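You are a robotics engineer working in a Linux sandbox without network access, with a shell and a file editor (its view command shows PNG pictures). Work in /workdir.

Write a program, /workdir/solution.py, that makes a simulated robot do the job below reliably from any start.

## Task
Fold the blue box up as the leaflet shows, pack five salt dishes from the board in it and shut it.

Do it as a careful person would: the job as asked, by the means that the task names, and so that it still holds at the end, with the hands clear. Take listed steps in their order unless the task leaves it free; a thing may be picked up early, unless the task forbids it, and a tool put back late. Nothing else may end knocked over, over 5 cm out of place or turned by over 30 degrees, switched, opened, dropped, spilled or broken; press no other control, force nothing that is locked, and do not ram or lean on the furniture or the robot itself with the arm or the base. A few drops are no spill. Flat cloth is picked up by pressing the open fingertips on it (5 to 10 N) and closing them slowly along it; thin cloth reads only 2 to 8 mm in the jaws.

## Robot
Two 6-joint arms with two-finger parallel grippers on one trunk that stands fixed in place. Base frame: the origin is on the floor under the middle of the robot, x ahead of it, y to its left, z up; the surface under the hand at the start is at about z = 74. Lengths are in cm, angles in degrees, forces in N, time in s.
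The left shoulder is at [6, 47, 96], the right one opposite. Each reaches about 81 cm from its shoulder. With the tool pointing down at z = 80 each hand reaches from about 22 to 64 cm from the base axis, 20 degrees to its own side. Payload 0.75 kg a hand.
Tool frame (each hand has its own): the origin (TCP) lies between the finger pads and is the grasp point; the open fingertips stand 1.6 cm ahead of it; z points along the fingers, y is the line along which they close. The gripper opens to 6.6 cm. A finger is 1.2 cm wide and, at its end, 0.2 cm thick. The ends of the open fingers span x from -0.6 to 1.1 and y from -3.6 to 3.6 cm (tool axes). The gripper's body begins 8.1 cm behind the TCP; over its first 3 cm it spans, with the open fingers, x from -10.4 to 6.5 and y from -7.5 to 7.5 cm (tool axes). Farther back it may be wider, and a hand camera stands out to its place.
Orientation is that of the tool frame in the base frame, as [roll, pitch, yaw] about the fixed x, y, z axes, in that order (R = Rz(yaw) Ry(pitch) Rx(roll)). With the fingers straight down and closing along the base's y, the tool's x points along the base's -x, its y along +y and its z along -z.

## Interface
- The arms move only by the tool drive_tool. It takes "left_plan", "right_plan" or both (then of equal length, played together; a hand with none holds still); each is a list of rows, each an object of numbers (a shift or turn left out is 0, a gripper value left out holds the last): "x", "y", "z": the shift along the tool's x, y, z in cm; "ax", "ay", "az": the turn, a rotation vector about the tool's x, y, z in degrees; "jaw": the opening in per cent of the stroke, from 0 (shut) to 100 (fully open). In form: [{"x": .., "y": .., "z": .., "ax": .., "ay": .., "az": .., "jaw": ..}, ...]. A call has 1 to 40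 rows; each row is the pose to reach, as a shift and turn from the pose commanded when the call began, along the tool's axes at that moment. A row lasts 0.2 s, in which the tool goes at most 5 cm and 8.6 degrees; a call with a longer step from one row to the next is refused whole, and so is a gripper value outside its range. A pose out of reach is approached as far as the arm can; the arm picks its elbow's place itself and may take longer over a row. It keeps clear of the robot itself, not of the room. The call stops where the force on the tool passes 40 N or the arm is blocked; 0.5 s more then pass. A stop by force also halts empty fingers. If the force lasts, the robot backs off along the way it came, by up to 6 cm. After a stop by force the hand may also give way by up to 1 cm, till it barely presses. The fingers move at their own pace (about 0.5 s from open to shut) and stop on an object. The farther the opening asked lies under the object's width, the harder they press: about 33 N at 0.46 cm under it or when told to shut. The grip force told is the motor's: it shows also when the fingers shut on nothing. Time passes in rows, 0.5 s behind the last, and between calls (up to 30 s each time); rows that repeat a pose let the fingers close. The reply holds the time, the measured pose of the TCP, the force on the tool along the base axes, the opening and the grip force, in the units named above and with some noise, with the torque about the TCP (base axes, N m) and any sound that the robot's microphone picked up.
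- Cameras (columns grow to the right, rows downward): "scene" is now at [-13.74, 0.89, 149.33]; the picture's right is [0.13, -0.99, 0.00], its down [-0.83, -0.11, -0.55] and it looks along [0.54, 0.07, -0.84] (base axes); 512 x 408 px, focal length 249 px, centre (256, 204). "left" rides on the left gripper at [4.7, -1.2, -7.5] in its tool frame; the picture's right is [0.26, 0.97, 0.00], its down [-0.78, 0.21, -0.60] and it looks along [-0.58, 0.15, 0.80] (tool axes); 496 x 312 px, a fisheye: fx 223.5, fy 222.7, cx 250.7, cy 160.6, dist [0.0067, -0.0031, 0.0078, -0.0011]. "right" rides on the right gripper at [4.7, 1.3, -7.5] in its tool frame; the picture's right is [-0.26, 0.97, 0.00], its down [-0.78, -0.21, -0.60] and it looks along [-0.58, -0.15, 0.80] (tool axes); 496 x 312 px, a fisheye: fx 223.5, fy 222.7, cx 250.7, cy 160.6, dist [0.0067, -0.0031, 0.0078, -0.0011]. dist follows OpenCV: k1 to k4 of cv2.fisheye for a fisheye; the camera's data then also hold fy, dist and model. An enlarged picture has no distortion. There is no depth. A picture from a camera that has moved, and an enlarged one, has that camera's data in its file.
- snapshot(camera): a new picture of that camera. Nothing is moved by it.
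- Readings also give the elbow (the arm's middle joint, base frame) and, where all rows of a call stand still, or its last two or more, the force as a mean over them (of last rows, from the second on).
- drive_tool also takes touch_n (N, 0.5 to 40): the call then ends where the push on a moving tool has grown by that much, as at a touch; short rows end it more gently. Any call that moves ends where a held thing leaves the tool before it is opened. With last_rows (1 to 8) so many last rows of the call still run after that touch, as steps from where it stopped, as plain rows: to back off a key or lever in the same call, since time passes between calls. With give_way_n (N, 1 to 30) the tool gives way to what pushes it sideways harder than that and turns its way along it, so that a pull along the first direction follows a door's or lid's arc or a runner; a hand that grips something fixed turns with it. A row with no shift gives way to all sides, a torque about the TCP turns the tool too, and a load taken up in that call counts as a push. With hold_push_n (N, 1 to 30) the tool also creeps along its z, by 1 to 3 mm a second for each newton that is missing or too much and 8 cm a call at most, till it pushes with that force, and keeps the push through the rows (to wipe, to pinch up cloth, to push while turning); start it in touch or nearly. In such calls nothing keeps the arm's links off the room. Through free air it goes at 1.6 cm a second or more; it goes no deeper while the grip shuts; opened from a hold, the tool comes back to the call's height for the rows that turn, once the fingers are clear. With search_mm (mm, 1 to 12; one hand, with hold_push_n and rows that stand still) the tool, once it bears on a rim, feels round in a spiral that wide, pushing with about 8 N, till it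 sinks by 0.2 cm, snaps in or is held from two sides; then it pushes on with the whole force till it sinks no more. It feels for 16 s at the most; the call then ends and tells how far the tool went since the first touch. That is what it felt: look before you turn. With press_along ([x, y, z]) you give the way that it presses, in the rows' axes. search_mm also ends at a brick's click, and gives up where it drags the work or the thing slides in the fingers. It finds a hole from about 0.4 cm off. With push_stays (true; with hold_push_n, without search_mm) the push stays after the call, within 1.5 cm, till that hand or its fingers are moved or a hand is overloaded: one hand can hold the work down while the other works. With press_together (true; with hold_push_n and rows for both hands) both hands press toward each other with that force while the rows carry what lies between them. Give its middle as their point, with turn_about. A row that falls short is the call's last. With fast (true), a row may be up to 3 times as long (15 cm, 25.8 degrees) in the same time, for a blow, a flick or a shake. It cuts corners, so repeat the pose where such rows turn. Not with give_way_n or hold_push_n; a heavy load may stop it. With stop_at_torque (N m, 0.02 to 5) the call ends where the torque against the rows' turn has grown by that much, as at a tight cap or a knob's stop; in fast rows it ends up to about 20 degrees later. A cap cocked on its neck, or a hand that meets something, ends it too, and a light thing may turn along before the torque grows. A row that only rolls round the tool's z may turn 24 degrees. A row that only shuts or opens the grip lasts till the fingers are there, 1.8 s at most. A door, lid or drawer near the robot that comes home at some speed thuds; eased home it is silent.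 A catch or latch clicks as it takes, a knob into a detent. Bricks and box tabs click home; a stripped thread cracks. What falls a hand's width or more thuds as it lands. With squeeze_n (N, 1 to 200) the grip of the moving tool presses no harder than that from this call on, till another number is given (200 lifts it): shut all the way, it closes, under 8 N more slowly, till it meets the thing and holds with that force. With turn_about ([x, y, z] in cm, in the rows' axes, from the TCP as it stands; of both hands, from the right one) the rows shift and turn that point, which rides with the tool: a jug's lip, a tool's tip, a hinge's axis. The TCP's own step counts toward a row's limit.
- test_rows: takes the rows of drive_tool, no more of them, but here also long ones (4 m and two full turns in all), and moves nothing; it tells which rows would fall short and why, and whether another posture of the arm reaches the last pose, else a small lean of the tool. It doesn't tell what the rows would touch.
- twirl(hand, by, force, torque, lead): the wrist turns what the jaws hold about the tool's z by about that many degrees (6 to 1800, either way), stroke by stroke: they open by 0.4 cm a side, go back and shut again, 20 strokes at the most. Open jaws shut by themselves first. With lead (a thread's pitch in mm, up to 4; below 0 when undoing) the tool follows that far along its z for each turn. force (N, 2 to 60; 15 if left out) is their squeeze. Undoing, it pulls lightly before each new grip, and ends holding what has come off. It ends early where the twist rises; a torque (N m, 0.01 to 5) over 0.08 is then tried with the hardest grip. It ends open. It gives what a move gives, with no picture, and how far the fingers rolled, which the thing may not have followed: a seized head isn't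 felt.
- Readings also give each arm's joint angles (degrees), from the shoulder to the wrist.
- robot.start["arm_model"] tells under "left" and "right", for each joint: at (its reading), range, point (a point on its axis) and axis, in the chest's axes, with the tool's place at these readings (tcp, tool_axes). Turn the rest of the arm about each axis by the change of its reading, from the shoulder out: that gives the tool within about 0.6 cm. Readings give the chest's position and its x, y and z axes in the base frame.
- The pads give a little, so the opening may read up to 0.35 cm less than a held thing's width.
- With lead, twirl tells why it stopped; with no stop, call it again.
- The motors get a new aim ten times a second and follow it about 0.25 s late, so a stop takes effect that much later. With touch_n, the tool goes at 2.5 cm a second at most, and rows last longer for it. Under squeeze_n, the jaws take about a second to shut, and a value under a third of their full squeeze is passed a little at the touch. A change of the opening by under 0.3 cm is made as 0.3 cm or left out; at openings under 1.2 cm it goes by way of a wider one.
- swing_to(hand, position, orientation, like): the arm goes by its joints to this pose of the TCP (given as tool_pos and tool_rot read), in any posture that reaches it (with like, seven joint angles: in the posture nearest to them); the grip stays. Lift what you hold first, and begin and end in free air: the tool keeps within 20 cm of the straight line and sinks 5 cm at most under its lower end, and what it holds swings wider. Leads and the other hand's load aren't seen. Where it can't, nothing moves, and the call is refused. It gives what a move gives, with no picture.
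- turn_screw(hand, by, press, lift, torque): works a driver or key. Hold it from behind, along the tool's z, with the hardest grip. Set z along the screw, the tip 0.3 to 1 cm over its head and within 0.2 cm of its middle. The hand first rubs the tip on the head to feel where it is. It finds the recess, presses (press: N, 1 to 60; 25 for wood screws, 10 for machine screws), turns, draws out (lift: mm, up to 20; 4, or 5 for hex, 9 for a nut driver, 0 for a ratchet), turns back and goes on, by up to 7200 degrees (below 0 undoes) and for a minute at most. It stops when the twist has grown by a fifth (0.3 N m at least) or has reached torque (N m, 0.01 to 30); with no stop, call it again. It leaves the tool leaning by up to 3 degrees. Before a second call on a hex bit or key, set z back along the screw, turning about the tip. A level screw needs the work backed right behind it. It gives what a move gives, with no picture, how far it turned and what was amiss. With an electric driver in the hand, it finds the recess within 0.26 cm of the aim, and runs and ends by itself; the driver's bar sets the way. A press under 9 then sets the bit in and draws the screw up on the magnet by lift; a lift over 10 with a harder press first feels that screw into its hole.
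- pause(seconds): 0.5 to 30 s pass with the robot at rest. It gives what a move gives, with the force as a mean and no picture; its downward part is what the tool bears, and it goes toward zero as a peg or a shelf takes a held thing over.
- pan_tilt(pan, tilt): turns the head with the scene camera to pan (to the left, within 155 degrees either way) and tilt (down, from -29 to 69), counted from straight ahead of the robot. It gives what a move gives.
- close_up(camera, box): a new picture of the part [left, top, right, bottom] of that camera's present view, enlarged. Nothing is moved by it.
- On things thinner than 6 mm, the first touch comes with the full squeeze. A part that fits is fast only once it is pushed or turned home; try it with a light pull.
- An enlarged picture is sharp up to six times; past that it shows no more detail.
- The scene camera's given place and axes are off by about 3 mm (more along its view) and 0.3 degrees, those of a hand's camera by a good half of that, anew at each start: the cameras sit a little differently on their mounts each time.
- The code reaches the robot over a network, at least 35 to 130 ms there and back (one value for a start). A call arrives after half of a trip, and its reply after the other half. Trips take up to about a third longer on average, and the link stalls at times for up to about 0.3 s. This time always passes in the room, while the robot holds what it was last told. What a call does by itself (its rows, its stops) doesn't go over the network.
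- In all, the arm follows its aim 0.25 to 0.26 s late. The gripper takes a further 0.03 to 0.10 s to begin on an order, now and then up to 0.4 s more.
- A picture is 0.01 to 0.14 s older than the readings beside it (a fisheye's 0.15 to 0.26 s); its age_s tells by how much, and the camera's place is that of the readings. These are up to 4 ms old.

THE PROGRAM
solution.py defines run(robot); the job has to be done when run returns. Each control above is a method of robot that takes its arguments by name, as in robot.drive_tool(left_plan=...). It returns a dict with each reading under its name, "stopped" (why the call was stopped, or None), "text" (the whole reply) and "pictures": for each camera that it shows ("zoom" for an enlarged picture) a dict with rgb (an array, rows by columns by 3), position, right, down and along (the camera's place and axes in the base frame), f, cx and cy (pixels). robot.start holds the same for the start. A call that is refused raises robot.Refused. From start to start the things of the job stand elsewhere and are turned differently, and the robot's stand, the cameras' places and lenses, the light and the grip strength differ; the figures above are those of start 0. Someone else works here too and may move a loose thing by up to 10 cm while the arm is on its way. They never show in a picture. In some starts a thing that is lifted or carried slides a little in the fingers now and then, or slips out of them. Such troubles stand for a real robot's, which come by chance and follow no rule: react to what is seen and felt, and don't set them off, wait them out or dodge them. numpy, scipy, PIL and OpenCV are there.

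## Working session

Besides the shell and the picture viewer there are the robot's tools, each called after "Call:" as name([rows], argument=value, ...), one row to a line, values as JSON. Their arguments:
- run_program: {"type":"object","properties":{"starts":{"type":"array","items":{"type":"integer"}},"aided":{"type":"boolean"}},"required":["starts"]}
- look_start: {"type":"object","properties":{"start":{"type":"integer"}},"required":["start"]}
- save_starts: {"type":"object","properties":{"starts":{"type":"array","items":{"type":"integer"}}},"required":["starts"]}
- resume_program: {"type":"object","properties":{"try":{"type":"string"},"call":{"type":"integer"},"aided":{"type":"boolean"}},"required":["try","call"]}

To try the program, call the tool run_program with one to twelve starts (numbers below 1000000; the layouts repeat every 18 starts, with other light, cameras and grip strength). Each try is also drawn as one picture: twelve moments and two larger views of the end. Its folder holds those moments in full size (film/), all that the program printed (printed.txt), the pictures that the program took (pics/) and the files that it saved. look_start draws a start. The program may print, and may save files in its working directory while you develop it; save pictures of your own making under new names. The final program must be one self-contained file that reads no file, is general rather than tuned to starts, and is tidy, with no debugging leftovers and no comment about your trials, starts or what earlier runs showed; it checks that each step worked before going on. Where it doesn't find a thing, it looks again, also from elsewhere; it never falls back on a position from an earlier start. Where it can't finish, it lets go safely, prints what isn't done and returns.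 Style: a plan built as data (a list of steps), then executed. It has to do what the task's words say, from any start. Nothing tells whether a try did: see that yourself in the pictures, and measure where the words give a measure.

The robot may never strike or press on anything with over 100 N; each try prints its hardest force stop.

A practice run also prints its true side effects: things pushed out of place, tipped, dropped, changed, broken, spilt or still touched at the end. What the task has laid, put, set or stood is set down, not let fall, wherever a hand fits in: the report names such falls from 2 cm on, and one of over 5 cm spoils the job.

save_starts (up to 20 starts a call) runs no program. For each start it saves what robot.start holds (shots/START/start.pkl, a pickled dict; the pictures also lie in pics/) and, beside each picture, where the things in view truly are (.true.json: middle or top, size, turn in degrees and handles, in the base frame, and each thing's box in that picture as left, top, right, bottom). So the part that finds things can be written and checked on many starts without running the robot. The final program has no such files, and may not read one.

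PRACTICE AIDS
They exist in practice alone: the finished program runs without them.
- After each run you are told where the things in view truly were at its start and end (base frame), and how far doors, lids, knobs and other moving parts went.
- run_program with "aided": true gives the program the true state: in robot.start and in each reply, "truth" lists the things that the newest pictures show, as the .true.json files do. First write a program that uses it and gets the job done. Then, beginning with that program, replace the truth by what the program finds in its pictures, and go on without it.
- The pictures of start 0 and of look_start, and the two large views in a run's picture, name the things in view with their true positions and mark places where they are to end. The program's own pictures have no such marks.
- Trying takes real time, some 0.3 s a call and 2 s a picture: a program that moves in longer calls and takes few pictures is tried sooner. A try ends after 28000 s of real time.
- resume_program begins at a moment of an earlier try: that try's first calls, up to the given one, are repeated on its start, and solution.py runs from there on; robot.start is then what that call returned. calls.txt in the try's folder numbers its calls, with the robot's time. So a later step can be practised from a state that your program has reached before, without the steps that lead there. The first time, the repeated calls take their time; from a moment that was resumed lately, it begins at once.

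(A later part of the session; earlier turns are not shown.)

```bash
cd /workdir; ls; ls src dev runs | head -100; wc -l src/*.py dev/*.py
```

```text
dev
pics
runs
shots
solution.py
src
start0
v
dev:
__pycache__
base0.py
cal1.py
cal2.py
fr.py
fr2.py
harness.py
kin.py
kp.py
lib.py
sheet.py
steps1.py
t1.py
t2.py
t3.py
tools.py
x_rig.py

runs:
002_start0
003_start14
004_start11
004_start2
004_start8
005_start11
005_start5
006_start8
007_start8
008_start8
009_start8
010_start8
011_start8
012_start8
013_start8
014_start8
015_start8
016_start8
017_start8
018_start8
019_start8
020_start8
021_start8
022_start8
023_start8

src:
a_geometry.py
b_arm.py
c_box.py
d_vision.py
   90 src/a_geometry.py
  124 src/b_arm.py
   65 src/c_box.py
  217 src/d_vision.py
   36 dev/base0.py
   69 dev/cal1.py
   18 dev/cal2.py
   12 dev/fr.py
   19 dev/fr2.py
  101 dev/harness.py
   32 dev/kin.py
   17 dev/kp.py
   21 dev/lib.py
    7 dev/sheet.py
   40 dev/steps1.py
   18 dev/t1.py
   17 dev/t2.py
    2 dev/t3.py
   24 dev/tools.py
   65 dev/x_rig.py
  994 total
```

```bash
cd /workdir; cat src/a_geometry.py src/b_arm.py src/c_box.py
```

```text
import cv2
import numpy as np
from scipy.ndimage import map_coordinates
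from scipy.optimize import least_squares
from scipy.spatial.transform import Rotation


class Trouble(Exception):
    """A step did not work and cannot be put right."""


# ---------------------------------------------------------------- geometry (cm, degrees)

X_AXIS, Y_AXIS, Z_AXIS = np.eye(3)


def vec(*values):
    return np.array(values, float)


def unit(v):
    return v / np.maximum(np.linalg.norm(v, axis=-1, keepdims=True), 1e-12)


def sind(a):
    return np.sin(np.radians(a))


def cosd(a):
    return np.cos(np.radians(a))


def wrap(a):
    return (a + 180.0) % 360.0 - 180.0


def rot(rotvec):
    return cv2.Rodrigues(np.radians(np.asarray(rotvec, float)))[0]


def rotvec(R):
    return Rotation.from_matrix(R).as_rotvec(degrees=True)


def rot_y(a):
    c, s = cosd(a), sind(a)
    return np.array([[c, 0, s], [0, 1, 0], [-s, 0, c]])


def rot_z(a):
    c, s = cosd(a), sind(a)
    return np.array([[c, -s, 0], [s, c, 0], [0, 0, 1]])


def frame(R=np.eye(3), p=(0, 0, 0)):
    T = np.eye(4)
    T[:3, :3], T[:3, 3] = R, p
    return T


def inverse(T):
    return frame(T[:3, :3].T, -T[:3, :3].T @ T[:3, 3])


def apply(T, points):
    return np.asarray(points, float) @ T[:3, :3].T + T[:3, 3]


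def nudge(six):
    """A small shift and turn as a frame."""
    return frame(rot(six[3:]), six[:3])


def about(point, turn):
    """The frame that turns by a rotation vector about a point."""
    R = rot(turn)
    return frame(R, point - R @ point)


def blend(A, B, t):
    R = A[:3, :3] @ rot(t * rotvec(A[:3, :3].T @ B[:3, :3]))
    return frame(R, (1 - t) * A[:3, 3] + t * B[:3, 3])


def apart(A, B):
    """Distance and angle between two frames."""
    c = (np.trace(A[:3, :3].T @ B[:3, :3]) - 1) / 2
    return np.linalg.norm(A[:3, 3] - B[:3, 3]), np.degrees(np.arccos(np.clip(c, -1, 1)))


# ---------------------------------------------------------------- the arms

SIDES = ("left", "right")
SIGN = {"left": 1, "right": -1}
UPPER_ARM, FOREARM, WRIST_TO_TCP = vec(6, 0, 30), 30.0, 19.97
JOINT_LOW, JOINT_HIGH = vec(-172, -100, 6, -172, -100, -172), vec(172, 68, 172, 172, 122, 172)
TIP = frame(p=(0.25, 0, 1.6))       # midway between the fingertips, in the tool frame
STROKE = 6.6
STICTION = vec(0.15, 1.0, 0.43, 0.08, 0.2, 0.05)       # by how much a moving joint trails its aim
STIFFNESS = vec(75, 460, 400, 135, 65, 18)              # of the joints, N cm per degree


def read_pose(reply, side):
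    R = Rotation.from_euler("xyz", reply[side + "_tool_rot"], degrees=True).as_matrix()
    return frame(R, reply[side + "_tool_pos"])


def camera_frame(picture):
    axes = np.c_[picture["right"], picture["down"], picture["along"]]
    return frame(Rotation.from_matrix(axes).as_matrix(), picture["position"])


class Arm:
    """One arm: its kinematics, what it was last told, and the errors of its readings."""

    def __init__(self, side, start):
        self.side, self.spin = side, -SIGN[side]
        self.shoulder = vec(*start["arm_model"][side]["point"][1]) + np.round(start["chest position"], 1)
        self.command = read_pose(start, side)
        self.camera = inverse(self.command) @ camera_frame(start["pictures"][side])
        self.offset = np.zeros(6)       # true joint angles less the readings
        self.mount = np.zeros(6)        # true place of the hand camera on its mount
        self.bias = np.zeros(6)         # aim less reading, beyond stiction
        self.sense = np.zeros(6)        # the way each joint moved last
        self.read(start)
        self.goal = self.joints         # the readings it was last sent to
        self.push = np.zeros(3)         # the force it was last told to exert
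        self.opening = self.gap         # the opening it was last told

    def read(self, reply):
        self.joints = np.delete(vec(*reply[self.side + "_joint angles"]), 2)
        finer = self.solve(read_pose(reply, self.side), self.joints)
        if finer is not None and np.abs(finer - self.joints).max() < 1.0:
            self.joints = finer
        self.gap = reply[self.side + "_finger_gap"]
        self.force = vec(*reply[self.side + "_contact_force"])

    def links(self, q):
        """Elbow, wrist and tool frame at joint angles q."""
        R = rot_z(self.spin * q[0]) @ rot_y(q[1])
        elbow = self.shoulder + R @ UPPER_ARM
        R = R @ rot_y(q[2]) @ rot_z(self.spin * q[3])
        wrist = elbow + FOREARM * R[:, 2]
        R = R @ rot_y(q[4]) @ rot_z(self.spin * q[5])
        return elbow, wrist, frame(R, wrist + WRIST_TO_TCP * R[:, 2])

    def tool(self, q):
        return self.links(q)[2]

    def solve(self, T, near=None):
        """Joint angles for a tool frame, or None where it is out of reach."""
        w = T[:3, 3] - WRIST_TO_TCP * T[:3, 2] - self.shoulder
        a, b, d = np.linalg.norm(UPPER_ARM), FOREARM, np.linalg.norm(w)
        if not abs(a - b) < d < a + b:
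            return None
        heading, crank = np.degrees(np.arctan2(w[1], w[0])), np.degrees(np.arctan2(UPPER_ARM[0], UPPER_ARM[2]))
        lift = np.degrees(np.arctan2(np.hypot(w[0], w[1]), w[2]) - np.arccos((a * a + d * d - b * b) / (2 * a * d))) - crank
        bend = 180 - np.degrees(np.arccos((a * a + b * b - d * d) / (2 * a * b))) + crank
        M = (rot_z(heading) @ rot_y(lift + bend)).T @ T[:3, :3]
        roll, pitch, twist = np.degrees([np.arctan2(M[1, 2], M[0, 2]), np.arccos(np.clip(M[2, 2], -1, 1)),
                                         np.arctan2(M[2, 1], -M[2, 0])])
        if near is not None and abs(wrap(self.spin * roll - near[3])) > 90:
            roll, pitch, twist = roll + 180, -pitch, twist + 180
        return vec(self.spin * heading, lift, bend, wrap(self.spin * roll), pitch, wrap(self.spin * twist))

    def tip(self, q=None):
        """The true frame of the fingertips."""
        return self.tool((self.joints if q is None else q) + self.offset) @ TIP

    def joints_for(self, tip, near=None):
        """The readings at which the fingertips truly are in this frame."""
        q = self.solve(tip @ inverse(TIP), near)
        return None if q is None else q - self.offset

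    def eye(self, q):
        """The true frame of the hand camera at the readings q."""
        return self.tool(q + self.offset) @ self.camera @ nudge(self.mount)

    def give(self, q, force):
        """By how much the aims must lead for the fingertips to push with this force."""
        if not np.any(force):
            return np.zeros(6)
        slope = np.array([self.tip(q + d)[:3, 3] - self.tip(q - d)[:3, 3] for d in 0.5 * np.eye(6)])
        return np.degrees(slope @ force) / STIFFNESS

    def aims(self, path, forces):
        """Motor aims along a path of readings, each joint leading by its stiction."""
        aims, turned = [], self.goal
        for q, force in zip(path, forces):
            step = q - turned
            moves = (step * self.sense > 0) | (np.abs(step) > 0.07)
            self.sense = np.where(moves, np.sign(step), self.sense)
            turned = np.where(moves, q, turned)
            aims.append(q + self.sense * STICTION + self.bias + self.give(q, force))
        self.goal = path[-1]
        return aims

    def rows(self, aims, gaps):
        rows = []
        for q, gap in zip(aims, gaps):
            step = inverse(self.command) @ self.tool(q)
            row = dict(zip(("x", "y", "z", "ax", "ay", "az"), map(float, np.r_[step[:3, 3], rotvec(step[:3, :3])])))
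            if gap is not None:
                row["jaw"] = float(np.clip(100 * gap / STROKE, 0, 100))
            rows.append(row)
        return rows


def hand(heading, lean=0.0, bank=0.0):
    """Fingers down, the hand camera looking toward `heading`; the fingertips lead that way by `lean`
    and to its left by `bank`."""
    return rot_z(heading) @ rot_y(-lean) @ rot((bank, 0, 0)) @ np.diag([-1.0, 1, -1])


# ---------------------------------------------------------------- the box
# Box axes: x from the front wall to the lid, y to the left, z up; the origin is on the table under the floor's middle.

CARD = 0.27
HALF_X, HALF_Y, WALL = 6.14, 13.15, 3.95
EAR_X, FRONT_EAR_END, BACK_EAR_END = 5.85, 10.78, 10.45
SIDE_TOP, TOP_END, INNER_END, TAB_END = 17.0, 10.7, 14.37, 14.67
LID_END, LID_Y, TUCK_END, WING_END = 21.25, 12.72, 24.35, 15.75
BEND_X = HALF_X + WALL


def mirrored(half):
    return half + [(x, -y) for x, y in reversed(half)]


def make_panels():
    """name: (parent, point on the crease, axis of the fold, outline on the flat blank)"""
    panels = {
        "floor": (None, (0, 0), (0, 1), mirrored([(-HALF_X, HALF_Y), (HALF_X, HALF_Y)])),
        "front": ("floor", (-HALF_X, 0), (0, 1), mirrored([(-BEND_X, HALF_Y), (-HALF_X, HALF_Y)])),
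        "top": ("front", (-BEND_X, 0), (0, 1), mirrored([(-TOP_END, 12.8), (-BEND_X, 12.8)])),
        "inner": ("top", (-TOP_END, 0), (0, 1), mirrored([(-INNER_END, 5.45), (-TAB_END, 5.6), (-TAB_END, 8.8),
                                                          (-INNER_END, 8.95), (-INNER_END, 12.5), (-TOP_END, 12.8)])),
        "back": ("floor", (HALF_X, 0), (0, -1), mirrored([(HALF_X, HALF_Y), (BEND_X, HALF_Y)])),
        "lid": ("back", (BEND_X, 0), (0, -1), mirrored([(BEND_X, LID_Y), (LID_END, LID_Y)])),
        "tuck": ("lid", (LID_END, 0), (0, -1), mirrored([(LID_END, 12.15), (TUCK_END, 11.0)])),
    }
    for side, s in SIGN.items():
        for name, parent, point, axis, outline in (
                ("side", "floor", (0, HALF_Y), (s, 0),
                 [(-EAR_X, HALF_Y), (-EAR_X, SIDE_TOP), (EAR_X, SIDE_TOP), (EAR_X, HALF_Y)]),
                ("front ear", side + " side", (-EAR_X, 15), (0, 1),
                 [(-EAR_X, 13.45), (-FRONT_EAR_END, 13.45), (-FRONT_EAR_END, 15.8), (-8.95, 16.8), (-EAR_X, 16.8)]),
                ("back ear", side + " side", (EAR_X, 15), (0, -1),
                 [(EAR_X, 16.8), (8.5, 16.8), (BACK_EAR_END, 15.8), (BACK_EAR_END, 13.45), (EAR_X, 13.45)]),
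                ("wing", "lid", (15, LID_Y), (s, 0),
                 [(10.65, LID_Y), (10.75, 13.3), (11.2, 13.95), (12.2, 14.8), (13.95, WING_END), (19.45, WING_END),
                  (20.6, LID_Y)])):
            panels[side + " " + name] = (parent, (point[0], s * point[1]), axis, [(x, s * y) for x, y in outline][::s])
    return panels


PANELS = make_panels()
CREASES = list(PANELS)[1:]


class Box:
    """Where the box lies and how far each crease is folded."""

    def __init__(self, pose, angles=None):
        self.pose = pose
        self.angles = dict(angles or dict.fromkeys(CREASES, 0.0))

    def folded(self, angles):
        return Box(self.pose, {**self.angles, **angles})

    def frames(self):
        """For each panel, the frame that takes it from the flat blank to the room."""
        frames = {"floor": self.pose}
        for name in CREASES:
            parent, point, axis, _ = PANELS[name]
            frames[name] = frames[parent] @ about(vec(*point, CARD / 2), self.angles[name] * vec(*axis, 0))
        return frames
```

```bash
cd /workdir; cat src/d_vision.py dev/x_rig.py dev/harness.py dev/steps1.py dev/lib.py dev/sheet.py; cat solution.py
```

```text
# ---------------------------------------------------------------- pictures

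class View:
    """A picture with its camera's true frame (columns: right, down, along)."""

    def __init__(self, picture, pose):
        self.pose, self.rgb = pose, picture["rgb"]
        self.focal = vec(picture["f"], picture.get("fy", picture["f"]))
        self.centre = vec(picture["cx"], picture["cy"])
        self.dist = picture["dist"] if picture.get("model") == "fisheye" else None
        self.colour = self.rgb.astype(np.float32)
        self.blue = self.colour[..., 2] - self.colour[..., 0]
        self.hue = self.blue / (self.colour[..., 2] + self.colour[..., 0] + 12)

    def project(self, points, pose=None):
        local = apply(inverse(self.pose if pose is None else pose), points)
        if self.dist is None:
            return self.centre + self.focal * local[..., :2] / np.maximum(local[..., 2:], 1e-3)
        r = np.maximum(np.linalg.norm(local[..., :2], axis=-1, keepdims=True), 1e-9)
        t = np.arctan2(r, local[..., 2:])
        bent = t * (1 + sum(k * t ** (2 * i + 2) for i, k in enumerate(self.dist)))
        return self.centre + self.focal * local[..., :2] * bent / r

    def rays(self, pixels):
        m = (np.asarray(pixels, float) - self.centre) / self.focal
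        if self.dist is None:
            local = np.concatenate([m, np.ones_like(m[..., :1])], -1)
        else:
            bent = t = np.maximum(np.linalg.norm(m, axis=-1, keepdims=True), 1e-9)
            for _ in range(4):
                t = bent / (1 + sum(k * t ** (2 * i + 2) for i, k in enumerate(self.dist)))
            local = np.concatenate([m / bent * np.sin(t), np.cos(t)], -1)
        return unit(local @ self.pose[:3, :3].T)

    def on_level(self, pixels, z):
        rays, eye = self.rays(pixels), self.pose[:3, 3]
        return eye + rays * (z - eye[2]) / np.minimum(rays[..., 2:], -1e-3)

    def holds(self, pixels, margin=3):
        size = vec(*self.rgb.shape[1::-1])
        ok = np.all((pixels > margin) & (pixels < size - margin), axis=-1)
        if self.dist is not None:
            ok &= np.linalg.norm((pixels - self.centre) / self.focal, axis=-1) < 1.05
        return ok

    @staticmethod
    def sample(layer, pixels):
        return map_coordinates(layer, [pixels[..., 1] - 0.5, pixels[..., 0] - 0.5], order=1, mode="nearest")


def outline_samples(spacing=0.4):
    """Points along every panel's outline on the flat blank: panel, point, direction of the edge, way out."""
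    rows = []
    for k, (_, _, _, outline) in enumerate(PANELS.values()):
        corners = np.array(outline, float)
        for a, b in zip(corners, np.roll(corners, -1, 0)):
            length, along = np.linalg.norm(b - a), unit(b - a)
            out = vec(-along[1], along[0])
            if cv2.pointPolygonTest(corners.astype(np.float32), tuple((a + b) / 2 + 0.02 * out), False) > 0:
                out = -out
            if length > 0.7:
                count = int(length / spacing)
                for t in 0.2 + (length - 0.4) * (np.arange(count) + 0.5) / count:
                    rows.append([k, *(a + t * along), CARD / 2, *along, 0, *out, 0])
    rows = np.array(rows)
    return rows[:, 0].astype(int), rows[:, 1:4], rows[:, 4:7], rows[:, 7:10]


EDGE_PANEL, EDGE_POINT, EDGE_ALONG, EDGE_OUT = outline_samples()
GRID = 20


def panel_masks():
    masks = np.zeros((len(PANELS), 44 * GRID, 38 * GRID), np.uint8)
    for mask, (_, _, _, outline) in zip(masks, PANELS.values()):
        corners = (np.array(outline) + (17, 19)) * GRID - 0.5
        cv2.fillPoly(mask, [np.round(corners[:, ::-1] * 16).astype(np.int32)], 1, shift=4)
    return masks.astype(bool)


PANEL_MASKS = panel_masks()


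def cast(frames, eye, rays):
    """How far each ray runs to each panel; infinite where it misses."""
    depth = np.full((len(frames), len(rays)), np.inf)
    for k, T in enumerate(frames):
        origin, way = apply(inverse(T), eye), rays @ T[:3, :3]
        for level in (0.0, CARD):
            t = (level - origin[2]) / np.where(np.abs(way[:, 2]) < 1e-9, 1e-9, way[:, 2])
            cell = np.floor(np.clip((origin[:2] + t[:, None] * way[:, :2] + (17, 19)) * GRID, 0,
                                    np.array(PANEL_MASKS.shape[1:]) - 1)).astype(int)
            hit = (t > 0) & PANEL_MASKS[k, cell[:, 0], cell[:, 1]]
            depth[k] = np.where(hit, np.minimum(depth[k], t), depth[k])
    return depth


def place(frames, panel, points):
    return np.einsum("nij,nj->ni", frames[panel, :3, :3], points) + frames[panel, :3, 3]


def visible_edges(box, view):
    """The box's edge points that the view shows: panel, point on the blank, pixel, the way out in the picture,
    and the panel seen behind (-1 for none)."""
    frames, eye = np.array(list(box.frames().values())), view.pose[:3, 3]
    turn = frames[EDGE_PANEL, :3, :3]
    to_eye = np.einsum("nji,nj->ni", turn, eye - place(frames, EDGE_PANEL, EDGE_POINT))
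    face = np.sign(to_eye[:, 2])
    points = EDGE_POINT + np.outer(np.where((to_eye * EDGE_OUT).sum(1) > 0, -face, face), Z_AXIS) * CARD / 2
    world = place(frames, EDGE_PANEL, points)
    pixels = view.project(world)
    along = unit(view.project(place(frames, EDGE_PANEL, points + 0.02 * EDGE_ALONG)) - pixels)
    normal = np.c_[-along[:, 1], along[:, 0]]
    inward = view.project(place(frames, EDGE_PANEL, EDGE_POINT - 0.3 * EDGE_OUT)) - pixels
    normal *= -np.sign((inward * normal).sum(1))[:, None]
    keep = np.flatnonzero(view.holds(pixels) & ((world - eye) @ view.pose[:3, 2] > 1))
    panel, points, pixels, normal = EDGE_PANEL[keep], points[keep], pixels[keep], normal[keep]
    distance = np.linalg.norm(world[keep] - eye, axis=1)
    depth = cast(frames, eye, view.rays(np.r_[pixels - normal, pixels + 2.5 * normal]))
    before, behind = depth[:, :len(keep)], depth[:, len(keep):]
    before[panel, np.arange(len(keep))] = np.inf
    seen = (before.min(0) > distance - 0.35) & (behind.min(0) > distance - 0.6)
    behind = np.where(np.isinf(behind.min(0)), -1, behind.argmin(0))
    return panel[seen], points[seen], pixels[seen], normal[seen], behind[seen]


def match_outline(box, view, reach):
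    """Where the box's outline against the background lies in the picture, within `reach` pixels of the model's."""
    panel, points, pixels, normal, behind = visible_edges(box, view)
    free = behind < 0
    panel, points, pixels, normal = panel[free], points[free], pixels[free], normal[free]
    steps = np.arange(-reach, reach + 0.1, 0.5)
    line = pixels[:, None] + normal[:, None] * steps[None, :, None]
    n = normal[:, None]
    drop = view.sample(view.blue, line - n) - view.sample(view.blue, line + n)
    drop *= (view.sample(view.hue, line - 2.5 * n) > 0.1) & (view.sample(view.hue, line + 2.5 * n) < -0.05)
    drop *= view.holds(line)
    best = (drop * (1 - 0.3 * np.abs(steps) / reach)).argmax(1)
    peak = drop[np.arange(len(best)), best]
    weight = np.clip(drop - 0.6 * peak[:, None], 0, None) * (np.abs(steps - steps[best][:, None]) < 2.5)
    shift = (weight * steps).sum(1) / np.maximum(weight.sum(1), 1e-9)
    found = peak > 22
    return panel[found], points[found], (pixels + normal * shift[:, None])[found], normal[found]


def misfit(box, view, match, pose=None):
    panel, points, target, normal = match
    world = place(np.array(list(box.frames().values())), panel, points)
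    return ((view.project(world, pose) - target) * normal).sum(1)


def locate_camera(box, view, reaches=(30, 20, 12, 7, 4, 3)):
    """Correct the view's frame so that the box's outline fits. Returns the matched edge points."""
    for reach in reaches:
        match = match_outline(box, view, reach)
        if len(match[0]) < 30:
            return None
        fit = least_squares(lambda x: np.r_[misfit(box, view, match, view.pose @ nudge(x)), 0.2 * x],
                            np.zeros(6), loss="soft_l1", f_scale=0.3 + reach / 10, max_nfev=15)
        view.pose = view.pose @ nudge(fit.x)
    good = np.abs(misfit(box, view, match)) < 0.8
    return tuple(m[good] for m in match) if good.sum() >= 60 and good.mean() > 0.7 else None


def find_blank(view, table):
    """The flat blank's pose, roughly, by matching its shape on the table."""
    cell = 0.5
    x, y = np.meshgrid(np.arange(0, 85, cell), np.arange(-75, 45, cell), indexing="ij")
    pixels = view.project(np.stack([x, y, np.full_like(x, table + CARD)], -1))
    hue = view.sample(view.hue, pixels)
    bright = view.sample(view.colour.max(2), pixels) > 70
    evidence = (((hue > 0.13) * 1.0 - (hue < -0.08)) * bright * view.holds(pixels)).astype(np.float32)
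    shape, best = PANEL_MASKS.any(0), (0.0, None)
    u, v = np.meshgrid(*[np.arange(-30, 30, cell)] * 2, indexing="ij")
    padded = cv2.copyMakeBorder(evidence, 60, 60, 60, 60, cv2.BORDER_CONSTANT, value=0)
    for yaw in np.arange(-90, 90, 2.0):
        i = np.clip((cosd(yaw) * u + sind(yaw) * v + 17) * GRID, 0, shape.shape[0] - 1).astype(int)
        j = np.clip((cosd(yaw) * v - sind(yaw) * u + 19) * GRID, 0, shape.shape[1] - 1).astype(int)
        inside = shape[i, j].astype(np.float32)
        template = 2 * inside - cv2.dilate(inside, np.ones((7, 7)))
        score = cv2.matchTemplate(padded, template, cv2.TM_CCORR) / inside.sum()
        i, j = np.unravel_index(score.argmax(), score.shape)
        if score[i, j] > best[0]:
            best = score[i, j], frame(rot_z(yaw), (i * cell, j * cell - 75, table))
    return Box(best[1]) if best[0] > 0.45 else None


def calibrate(box, arms, scene_error, shots):
    """Fit the blank's place, the arms' joint offsets and the cameras' mounts to pictures of the flat blank.
    A shot is (side or None for the scene camera, readings or the given camera frame, view, match)."""
    def unpack(x):
        for k, side in enumerate(SIDES):
            arms[side].offset, arms[side].mount = x[10 + 12 * k:16 + 12 * k], x[16 + 12 * k:22 + 12 * k]
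        return Box(box.pose @ frame(rot_z(x[3]), x[:3])), x[4:10]

    weights = []
    for _, _, view, match in shots:
        slope = np.array([misfit(box, view, match, view.pose @ nudge(d)) - misfit(box, view, match)
                          for d in 0.01 * np.eye(6)]) / 0.01
        spread = np.linalg.inv(slope @ slope.T + 1e-3 * np.eye(6)) * 0.7 ** 2
        weights.append(np.linalg.inv(np.linalg.cholesky(spread + np.diag([0.03] * 3 + [0.08] * 3) ** 2)))
    prior = np.r_[50, 50, 0.15, 50, 0.3, 0.3, 0.5, [0.3] * 3, np.tile([1.5, 1, 1.5, 4, 4, 4] + [0.18] * 6, 2)]

    def errors(x):
        moved, error = unpack(x)
        out = []
        for (side, given, view, _), weight in zip(shots, weights):
            eye = given @ nudge(error) if side is None else arms[side].eye(given)
            step = inverse(inverse(box.pose) @ view.pose) @ inverse(moved.pose) @ eye
            out.append(weight @ np.r_[step[:3, 3], rotvec(step[:3, :3])])
        return np.r_[np.concatenate(out), x / prior]

    fit = least_squares(errors, np.zeros(34), loss="soft_l1", f_scale=2.0, x_scale=np.minimum(prior, 1))
    moved, scene_error[:] = unpack(fit.x)
    return moved, np.sqrt((fit.fun[:6 * len(shots)].reshape(-1, 6) ** 2).mean(1))


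class Rig:
    def __init__(self, robot):
        self.robot = robot
        self.arms = {s: Arm(s, robot.start) for s in SIDES}

    def play(self, tracks, free=True, **options):
        """tracks: side -> list of (readings, gap, force)"""
        n = max(len(t) for t in tracks.values())
        for k in range(0, n, 40):
            plans, last = {}, {}
            for s, t in tracks.items():
                a = self.arms[s]
                path, gaps, forces = zip(*(t + [t[-1]] * (n - len(t)))[k:k + 40])
                aims = a.aims(path, forces)
                plans[s + "_plan"] = a.rows(aims, gaps)
                last[s] = aims[-1], a.joints
                a.push = forces[-1]
                a.opening = gaps[-1]
            r = self.robot.drive_tool(**plans, **options)
            for s in SIDES:
                self.arms[s].read(r)
            for s, (aim, before) in last.items():
                a = self.arms[s]
                a.command = a.tool(aim)
                if r["stopped"]:
                    a.command, a.goal, a.sense, a.push = a.tool(a.joints), a.joints, np.zeros(6), np.zeros(3)
                elif free and not np.any(a.push):
                    a.bias += np.where(np.abs(a.joints - before) > 0.2, 0.5 * (aim - a.joints - a.sense * STICTION - a.bias), 0)
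            extra = [l for l in r["text"].split("\n") if not l.startswith(("time_s", "left_", "right_", "chest", "head", "left joints", "right joints","stops so far","stopped in"))]
            if extra or r["stopped"]: print("NOTE", r["stopped"], extra)

    def track(self, side, points, speed=10.0, turn=25.0):
        """points: T or (T, gap) or (T, gap, force)"""
        a = self.arms[side]
        T0, g0, f0, q, out = a.tip(a.goal), a.opening, a.push, a.goal, []
        for p in points:
            p = p if isinstance(p, tuple) else (p,)
            T, g1, f1 = p + (g0, np.zeros(3))[len(p) - 1:]
            g1 = g0 if g1 is None else g1
            d, ang = apart(T0, T)
            n = max(1, int(np.ceil(max(d / speed, ang / turn, abs(g1 - g0) / 8, np.linalg.norm(f1 - f0) / 20) / 0.2 - 1e-6)))
            for i in range(1, n + 1):
                t = i / n
                q = a.joints_for(blend(T0, T, t), q)
                if q is None: raise Trouble("out of reach")
                out.append((q, g0 + t * (g1 - g0), f0 + t * (f1 - f0)))
            T0, g0, f0 = T, g1, f1
        return out

    def go(self, side, *points, speed=10.0, free=True, fine=0, hold=0, **o):
        t = self.track(side, points, speed)
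        self.play({side: t + [t[-1]] * hold}, free, **o)
        a = self.arms[side]
        for _ in range(fine):
            if apart(a.tip(), a.tip(a.goal))[0] < 0.08: break
            a.goal = a.joints
            self.play({side: [t[-1]]})
        return a.tip()[:3, 3] - a.tip(a.goal)[:3, 3]

    def swing(self, side, tip, gap=None):
        a = self.arms[side]
        q0, q1 = a.goal, a.joints_for(tip)
        d, ang = apart(a.tip(), tip)
        n = int(np.ceil(max(d / 3, ang / 5.5, np.abs(q1 - q0).max() / 5.5))) + 1
        self.play({side: [(q0 + (q1 - q0) * (i + 1) / n, a.opening if gap is None else gap, np.zeros(3)) for i in range(n)]})
exec(open('/workdir/dev/lib.py').read())
exec(compile(open('/workdir/dev/x_rig.py').read(),'x_rig','exec'))
import builtins,os
_log=open('log.txt','w')
def print(*a,**k): builtins.print(*a,file=_log,flush=True)
class Counted:
    def __init__(s,robot,n=0): s.r=robot;s.n=n;s.start=robot.start;s.Refused=robot.Refused
    def __getattr__(s,k):
        f=getattr(s.r,k)
        def call(**kw):
            s.n+=1; return f(**kw)
        return call
def save(g,name,quiet=False):
    r=g.robot; g.robot=None; pickle.dump((g,r.n),open(name+'.pkl','wb')); g.robot=r; quiet or builtins.print('saved',name,'call',r.n)
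def restore(robot,path):
    g,n=pickle.load(open('/workdir/runs/'+path+'.pkl','rb')); g.robot=Counted(robot,n)
    for a in g.arms.values():
        if not hasattr(a,'goal'): a.goal=a.joints; a.push=np.zeros(3); a.opening=6.6
    return g
def snap(g,side):
    r=g.robot.snapshot(camera=side); g.truth=r.get('truth'); return View(r['pictures'][side],g.arms[side].eye(g.arms[side].joints))
def zoom(g,P,mag=4):
    v=g.scene; u=v.project(np.array(P,float)); w,h=256/mag,204/mag
    u=np.clip(u,(w,h),(512-w,408-h))
    r=g.robot.close_up(camera='scene',box=[int(u[0]-w),int(u[1]-h),int(u[0]+w),int(u[1]+h)]); g.truth=r.get('truth')
    p=r['pictures']['zoom']; return View(p,camera_frame(p)@nudge(g.scene_error))
def angles(g):
    T=g.truth; T=T['things'] if isinstance(T,dict) else T
    out={t['name'][9:]:t['now'] for t in T if 'now' in t and abs(t['now'])>0.6}
    b=[t for t in T if t['name']=='blue box']
    return (b[0]['centre'],b[0]['yaw']+90,b[0]['tilt']) if b else None,out
def keep(v,name): cv2.imwrite(name+'.png',v.rgb[:,:,::-1])
def setup(robot):
    g=Rig(Counted(robot)); p=robot.start['pictures']['scene']
    g.scene=View(p,camera_frame(p)); g.box=find_blank(g.scene,74.0); g.scene_error=np.zeros(6)
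    shots=[]; c=g.box.pose[:3,3]
    def shot(side,T):
        g.swing(side,T,STROKE); r=g.robot.pause(seconds=0.5); g.arms[side].read(r)
        v=snap(g,side); m=locate_camera(g.box,v)
        print(side,g.arms[side].joints,m and len(m[0]))
        if m: shots.append((side,g.arms[side].joints,v,m))
    g.swing('left',frame(hand(-45),(30,25,95)))
    for off,h,l,b in [((0,0,14),0,0,0),((2,-6,11),60,25,0),((2,-8,9),100,30,0),((3,0,9),130,0,0),((0,5,9),-50,0,0),((0,0,9),20,0,-25)]:
        shot('right',frame(hand(h,l,b),c+off))
    g.swing('right',frame(hand(30),(35,-45,95)))
    for off,h,l,b in [((0,16,14),-60,20,0),((0,12,10),-100,25,15),((0,12,10),-20,20,-25),((0,14,10),-130,10,25)]:
        shot('left',frame(hand(h,l,b),c+off))
    g.swing('left',frame(hand(-45),(30,25,95)))
    v=zoom(g,c+[5,0,0],2.5); given=v.pose; m=locate_camera(g.box,v,(12,7,4,3)); shots.append((None,given,v,m))
    g.box,res=calibrate(g.box,g.arms,g.scene_error,shots)
    print('box',g.box.pose[:3,3],rotvec(g.box.pose[:3,:3]),'res',res,'scene',g.scene_error)
    for a in g.arms.values(): print(a.offset,a.mount)
    save(g,'cal'); return g
def at(g,p,R,finger=0.0):
    """pose in box axes, with the point (0,finger,0) of the tip frame at p"""
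    return g.box.pose@frame(R,p)@frame(p=(0,-finger,0))
def rel(g,side,finger=0.0):
    return apply(inverse(g.box.pose)@g.arms[side].tip(),(0,finger,0))
_k=[0]
def peek(g,tag,P,mag=6,side=None,finger=0):
    v=zoom(g,apply(g.box.pose,P),mag); _k[0]+=1
    im=v.rgb[:,:,::-1].copy(); cv2.putText(im,tag,(5,20),0,0.6,(0,0,255),2); cv2.imwrite('p%02d.png'%_k[0],im)
    print(tag,angles(g),*( (rel(g,side,finger),g.arms[side].force,g.arms[side].gap) if side else ()))

TN={'front wall':'front','wall top':'top','inner wall':'inner','back wall':'back','left lid wing':'left wing','right lid wing':'right wing','tuck flap':'tuck','tuck':'tuck','lid tuck':'tuck'}
def things(g):
    T=g.truth; return T['things'] if isinstance(T,dict) else T
def true_box(g,T=None):
    """update the box from the truth"""
    T=T or things(g); A=[];B=[]
    for t in T:
        n=t['name'][9:]; n=TN.get(n,n)
        if 'now' in t and n in g.box.angles: g.box.angles[n]=t['now']
        loc={'':(0,0),'left side':(0,HALF_Y),'right side':(0,-HALF_Y),'front':(-HALF_X,0),'back':(HALF_X,0)}.get(n) if t['name'].startswith('blue box') else None
        if loc is not None: A.append(loc); B.append((t.get('pivot') or t['centre'])[:2])
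    if len(A)>=3:
        A=np.array(A,float);B=np.array(B);a=A-A.mean(0);b=B-B.mean(0)
        yaw=np.degrees(np.arctan2((a[:,0]*b[:,1]-a[:,1]*b[:,0]).sum(),(a*b).sum())); R=rot_z(yaw)
        p=B.mean(0)-R[:2,:2]@A.mean(0)
        if not hasattr(g,'fudge'): g.fudge=g.box.pose[:2,3]-p
        g.box.pose=frame(R,(*(p+g.fudge),g.box.pose[2,3]))
def angles(g):
    T=things(g)
    out=' '.join('%s=%.0f'%(''.join(w[0] for w in t['name'][9:].split()) if t['name'][9:11] in('le','ri') else t['name'][9:],t['now']) for t in T if 'now' in t and abs(t['now'])>1.5)
    b=[t for t in T if t['name']=='blue box']
    return '%s %s tilt %s | %s'%(b[0]['centre'],b[0]['yaw']+90,b[0]['tilt'],out) if b else out
def look(g,tag,P=(2,0,2),mag=3.5,side=None,finger=0):
    peek(g,'[%d] %s'%(g.robot.n+1,tag),P,mag,side,finger); true_box(g); save(g,'c%d'%g.robot.n,True)
OTHER={'left':'right','right':'left'}
def rise(g,side,z=9):
    a=g.arms[side]; T=a.tip(a.goal); 
    if np.any(a.push): g.go(side,T,free=False)
    g.go(side,frame(p=(0,0,max(0.1,g.box.pose[2,3]+z-T[2,3])))@T,speed=12)
def hold(g,side,x,y,lean=20,F=10,z=9,heading=None,gap=STROKE):
    s=SIGN[side]; R=hand(-90*s if heading is None else heading,lean)
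    rise(g,side,z); g.swing(side,at(g,(x,y,z),R),gap)
    g.go(side,at(g,(x,y,1.2),R))
    zz=CARD+0.1+0.5*sind(lean)
    g.go(side,at(g,(x,y,zz),R),(at(g,(x,y,zz-0.1),R),None,vec(0,0,-F)),speed=2,free=False); print('hold',side,rel(g,side),g.arms[side].force)
def ang(g,*names):
    g.truth=g.robot.snapshot(camera='scene')['truth']; true_box(g); return [g.box.angles[n] for n in names]
from harness import *
def on(g,crease,t,p,base=None):
    """world frame of panel `crease` at angle t"""
    return (base or g.box).folded({crease:t}).frames()[crease]
def peel(g,side,crease,point,out,bank=42,F=5.5,top=33,wait=3,follow=False,gap=6.6,sense=None):
    a=g.arms[side]; A0=g.box.angles[crease]; out=vec(*out,0); P=vec(*point,0.02+0.14*sind(bank))
    s=SIGN[side] if sense is None else sense
    heading=np.degrees(np.arctan2(out[1],out[0]))-90*s; f=s*gap/2
    R0=hand(heading,0,-s*bank); box=g.box
    def pose(t,d,h=0):
        Fr=on(g,crease,t,P,box); R=(Fr if follow else box.pose)[:3,:3]@R0
        return frame(R,apply(Fr,P+d*out)+h*Z_AXIS)@frame(p=(0,-f,0))
    push=lambda t: -F*on(g,crease,t,P,box)[:3,:3]@out
    rise(g,side); g.swing(side,pose(A0,0.5,8),gap)
    g.go(side,pose(A0,0.5,1),fine=1); g.go(side,pose(A0,0.45),speed=2); p=rel(g,side,f)
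    g.go(side,pose(A0,0.1),(pose(A0,-0.05),None,push(A0)-1.0*Z_AXIS),speed=2,free=False); print('edge',p,rel(g,side,f))
    lag=0; t0=A0; txt=''
    for t in np.linspace(A0,top,6)[1:]:
        g.go(side,*[(pose(u,-0.05,lag),None,push(u)) for u in np.linspace(t0,t,3)[1:]],speed=3,free=False); t0=t
        e=apply(a.tip(),(0,f,0))-apply(pose(t,0),(0,f,0)); lag=np.clip(lag-0.7*e[2],-0.3,1.5); txt+=' %s'%(e@box.pose[:3,:3])
    print(txt); g.robot.pause(seconds=wait); look(g,'lift',side=side,finger=f)
    g.go(side,pose(top,0),pose(top,1.3),speed=5,free=False); look(g,'rel',side=side,finger=f)
    return pose
def side_wall(g,side,peak=152,**k):
    s=SIGN[side]; f=s*3.3; name=side+' side'
    for n in range(2):
        peel(g,side,name,(0,s*SIDE_TOP),(0,s),**k)
        if g.box.angles[name]>7: break
    else: return
    R=hand(0,0,-s*30)
    arc=lambda t,r,n=0: at(g,(0,s*(HALF_Y+r*cosd(t)+n*sind(t)),0.14+r*sind(t)-n*cosd(t)),R,f)
    g.go(side,arc(20,5.2),arc(1,4.6),speed=5)
    g.go(side,arc(3,3.8),*[arc(t,3.1,0.15) for t in np.linspace(18,peak,21)],speed=5,free=False); g.robot.pause(seconds=8); look(g,'over',side=side,finger=f)
    g.go(side,*[arc(t,3.1,0.15) for t in np.arange(peak,69,-10)],arc(70,6),speed=8); look(g,'rel',side=side,finger=f)
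def ear(g,side,e,peak=155):
    s=SIGN[side]; R=hand(-90*s,10)
    arc=lambda t,r,n,z=1.8: at(g,(e*(EAR_X+r*cosd(t)+n*sind(t)),s*(HALF_Y-r*sind(t)+n*cosd(t)),z),R)
    rise(g,side,7); g.swing(side,arc(0,2.8,2.2,7),0); g.go(side,arc(0,2.8,2.2))
    g.go(side,*[arc(t,2.8,0.9) for t in np.linspace(0,peak,15)],speed=6,free=False); g.robot.pause(seconds=8); look(g,'ear',side=side)
    g.go(side,*[arc(t,2.8,1.0) for t in np.arange(peak-10,69,-10)],arc(70,2.8,1.0,7),speed=8); look(g,'rel',side=side)
import glob as _g
for _f in sorted(_g.glob('/workdir/src/[a-d]_*.py')): exec(compile(open(_f).read(),_f,'exec'))
import pickle, json, sys, time
np.set_printoptions(suppress=True,precision=2,linewidth=200)
def sheet(ims,cols,scale=1.0):
    h=max(i.shape[0] for i in ims); w=max(i.shape[1] for i in ims)
    rows=(len(ims)+cols-1)//cols
    o=np.zeros((rows*h,cols*w,3),np.uint8)
    for k,i in enumerate(ims):
        o[k//cols*h:k//cols*h+i.shape[0],k%cols*w:k%cols*w+i.shape[1]]=i
    if scale!=1: o=cv2.resize(o,None,fx=scale,fy=scale,interpolation=cv2.INTER_AREA if scale<1 else cv2.INTER_CUBIC)
    return o
def truth_of(s):
    th={'dishes':[]}
    for c in ['scene','left','right']:
        for t in json.load(open(f'/workdir/shots/{s}/pics/000_{c}.true.json'))['things']:
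            if t['name']=='salt dish':
                if t['centre'] not in th['dishes']: th['dishes'].append(t['centre'])
            else: th[t['name']]=t
    return th
def start_of(s): return pickle.load(open(f'/workdir/shots/{s}/start.pkl','rb'))
exec(open('/workdir/dev/lib.py').read())
import glob
run=sorted(glob.glob('/workdir/runs/*'))[-1] if len(sys.argv)<2 or sys.argv[1]=='-' else '/workdir/runs/'+sys.argv[1]
f=sorted(glob.glob(run+'/p[0-9]*.png'))
if len(sys.argv)>2: f=[f[int(i)-1] for i in sys.argv[2].split(',')]
if f: cv2.imwrite('/workdir/v/a.png',sheet([cv2.imread(x) for x in f],4 if len(f)>6 else 3,0.75 if len(f)>6 else 0.9))
print(run); print(open(run+'/log.txt').read()[-6000:])
import sys; sys.path.insert(0,'/workdir/dev')
from steps1 import *
def run(robot):
    g=restore(robot,'007_start8/cal'); look(g,'start')
    hold(g,'left',0,6,F=16); side_wall(g,'right'); rise(g,'left'); g.swing('left',at(g,(0,18,12),hand(-60,20)))
    hold(g,'right',0,-4,F=16); side_wall(g,'left')
    if min(g.box.angles['left side'],g.box.angles['right side'])<75: return
    ear(g,'left',-1); ear(g,'left',1); rise(g,'right');g.swing('right',at(g,(0,-18,12),hand(60,20)))
    hold(g,'left',0,4); ear(g,'right',-1); ear(g,'right',1)
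```

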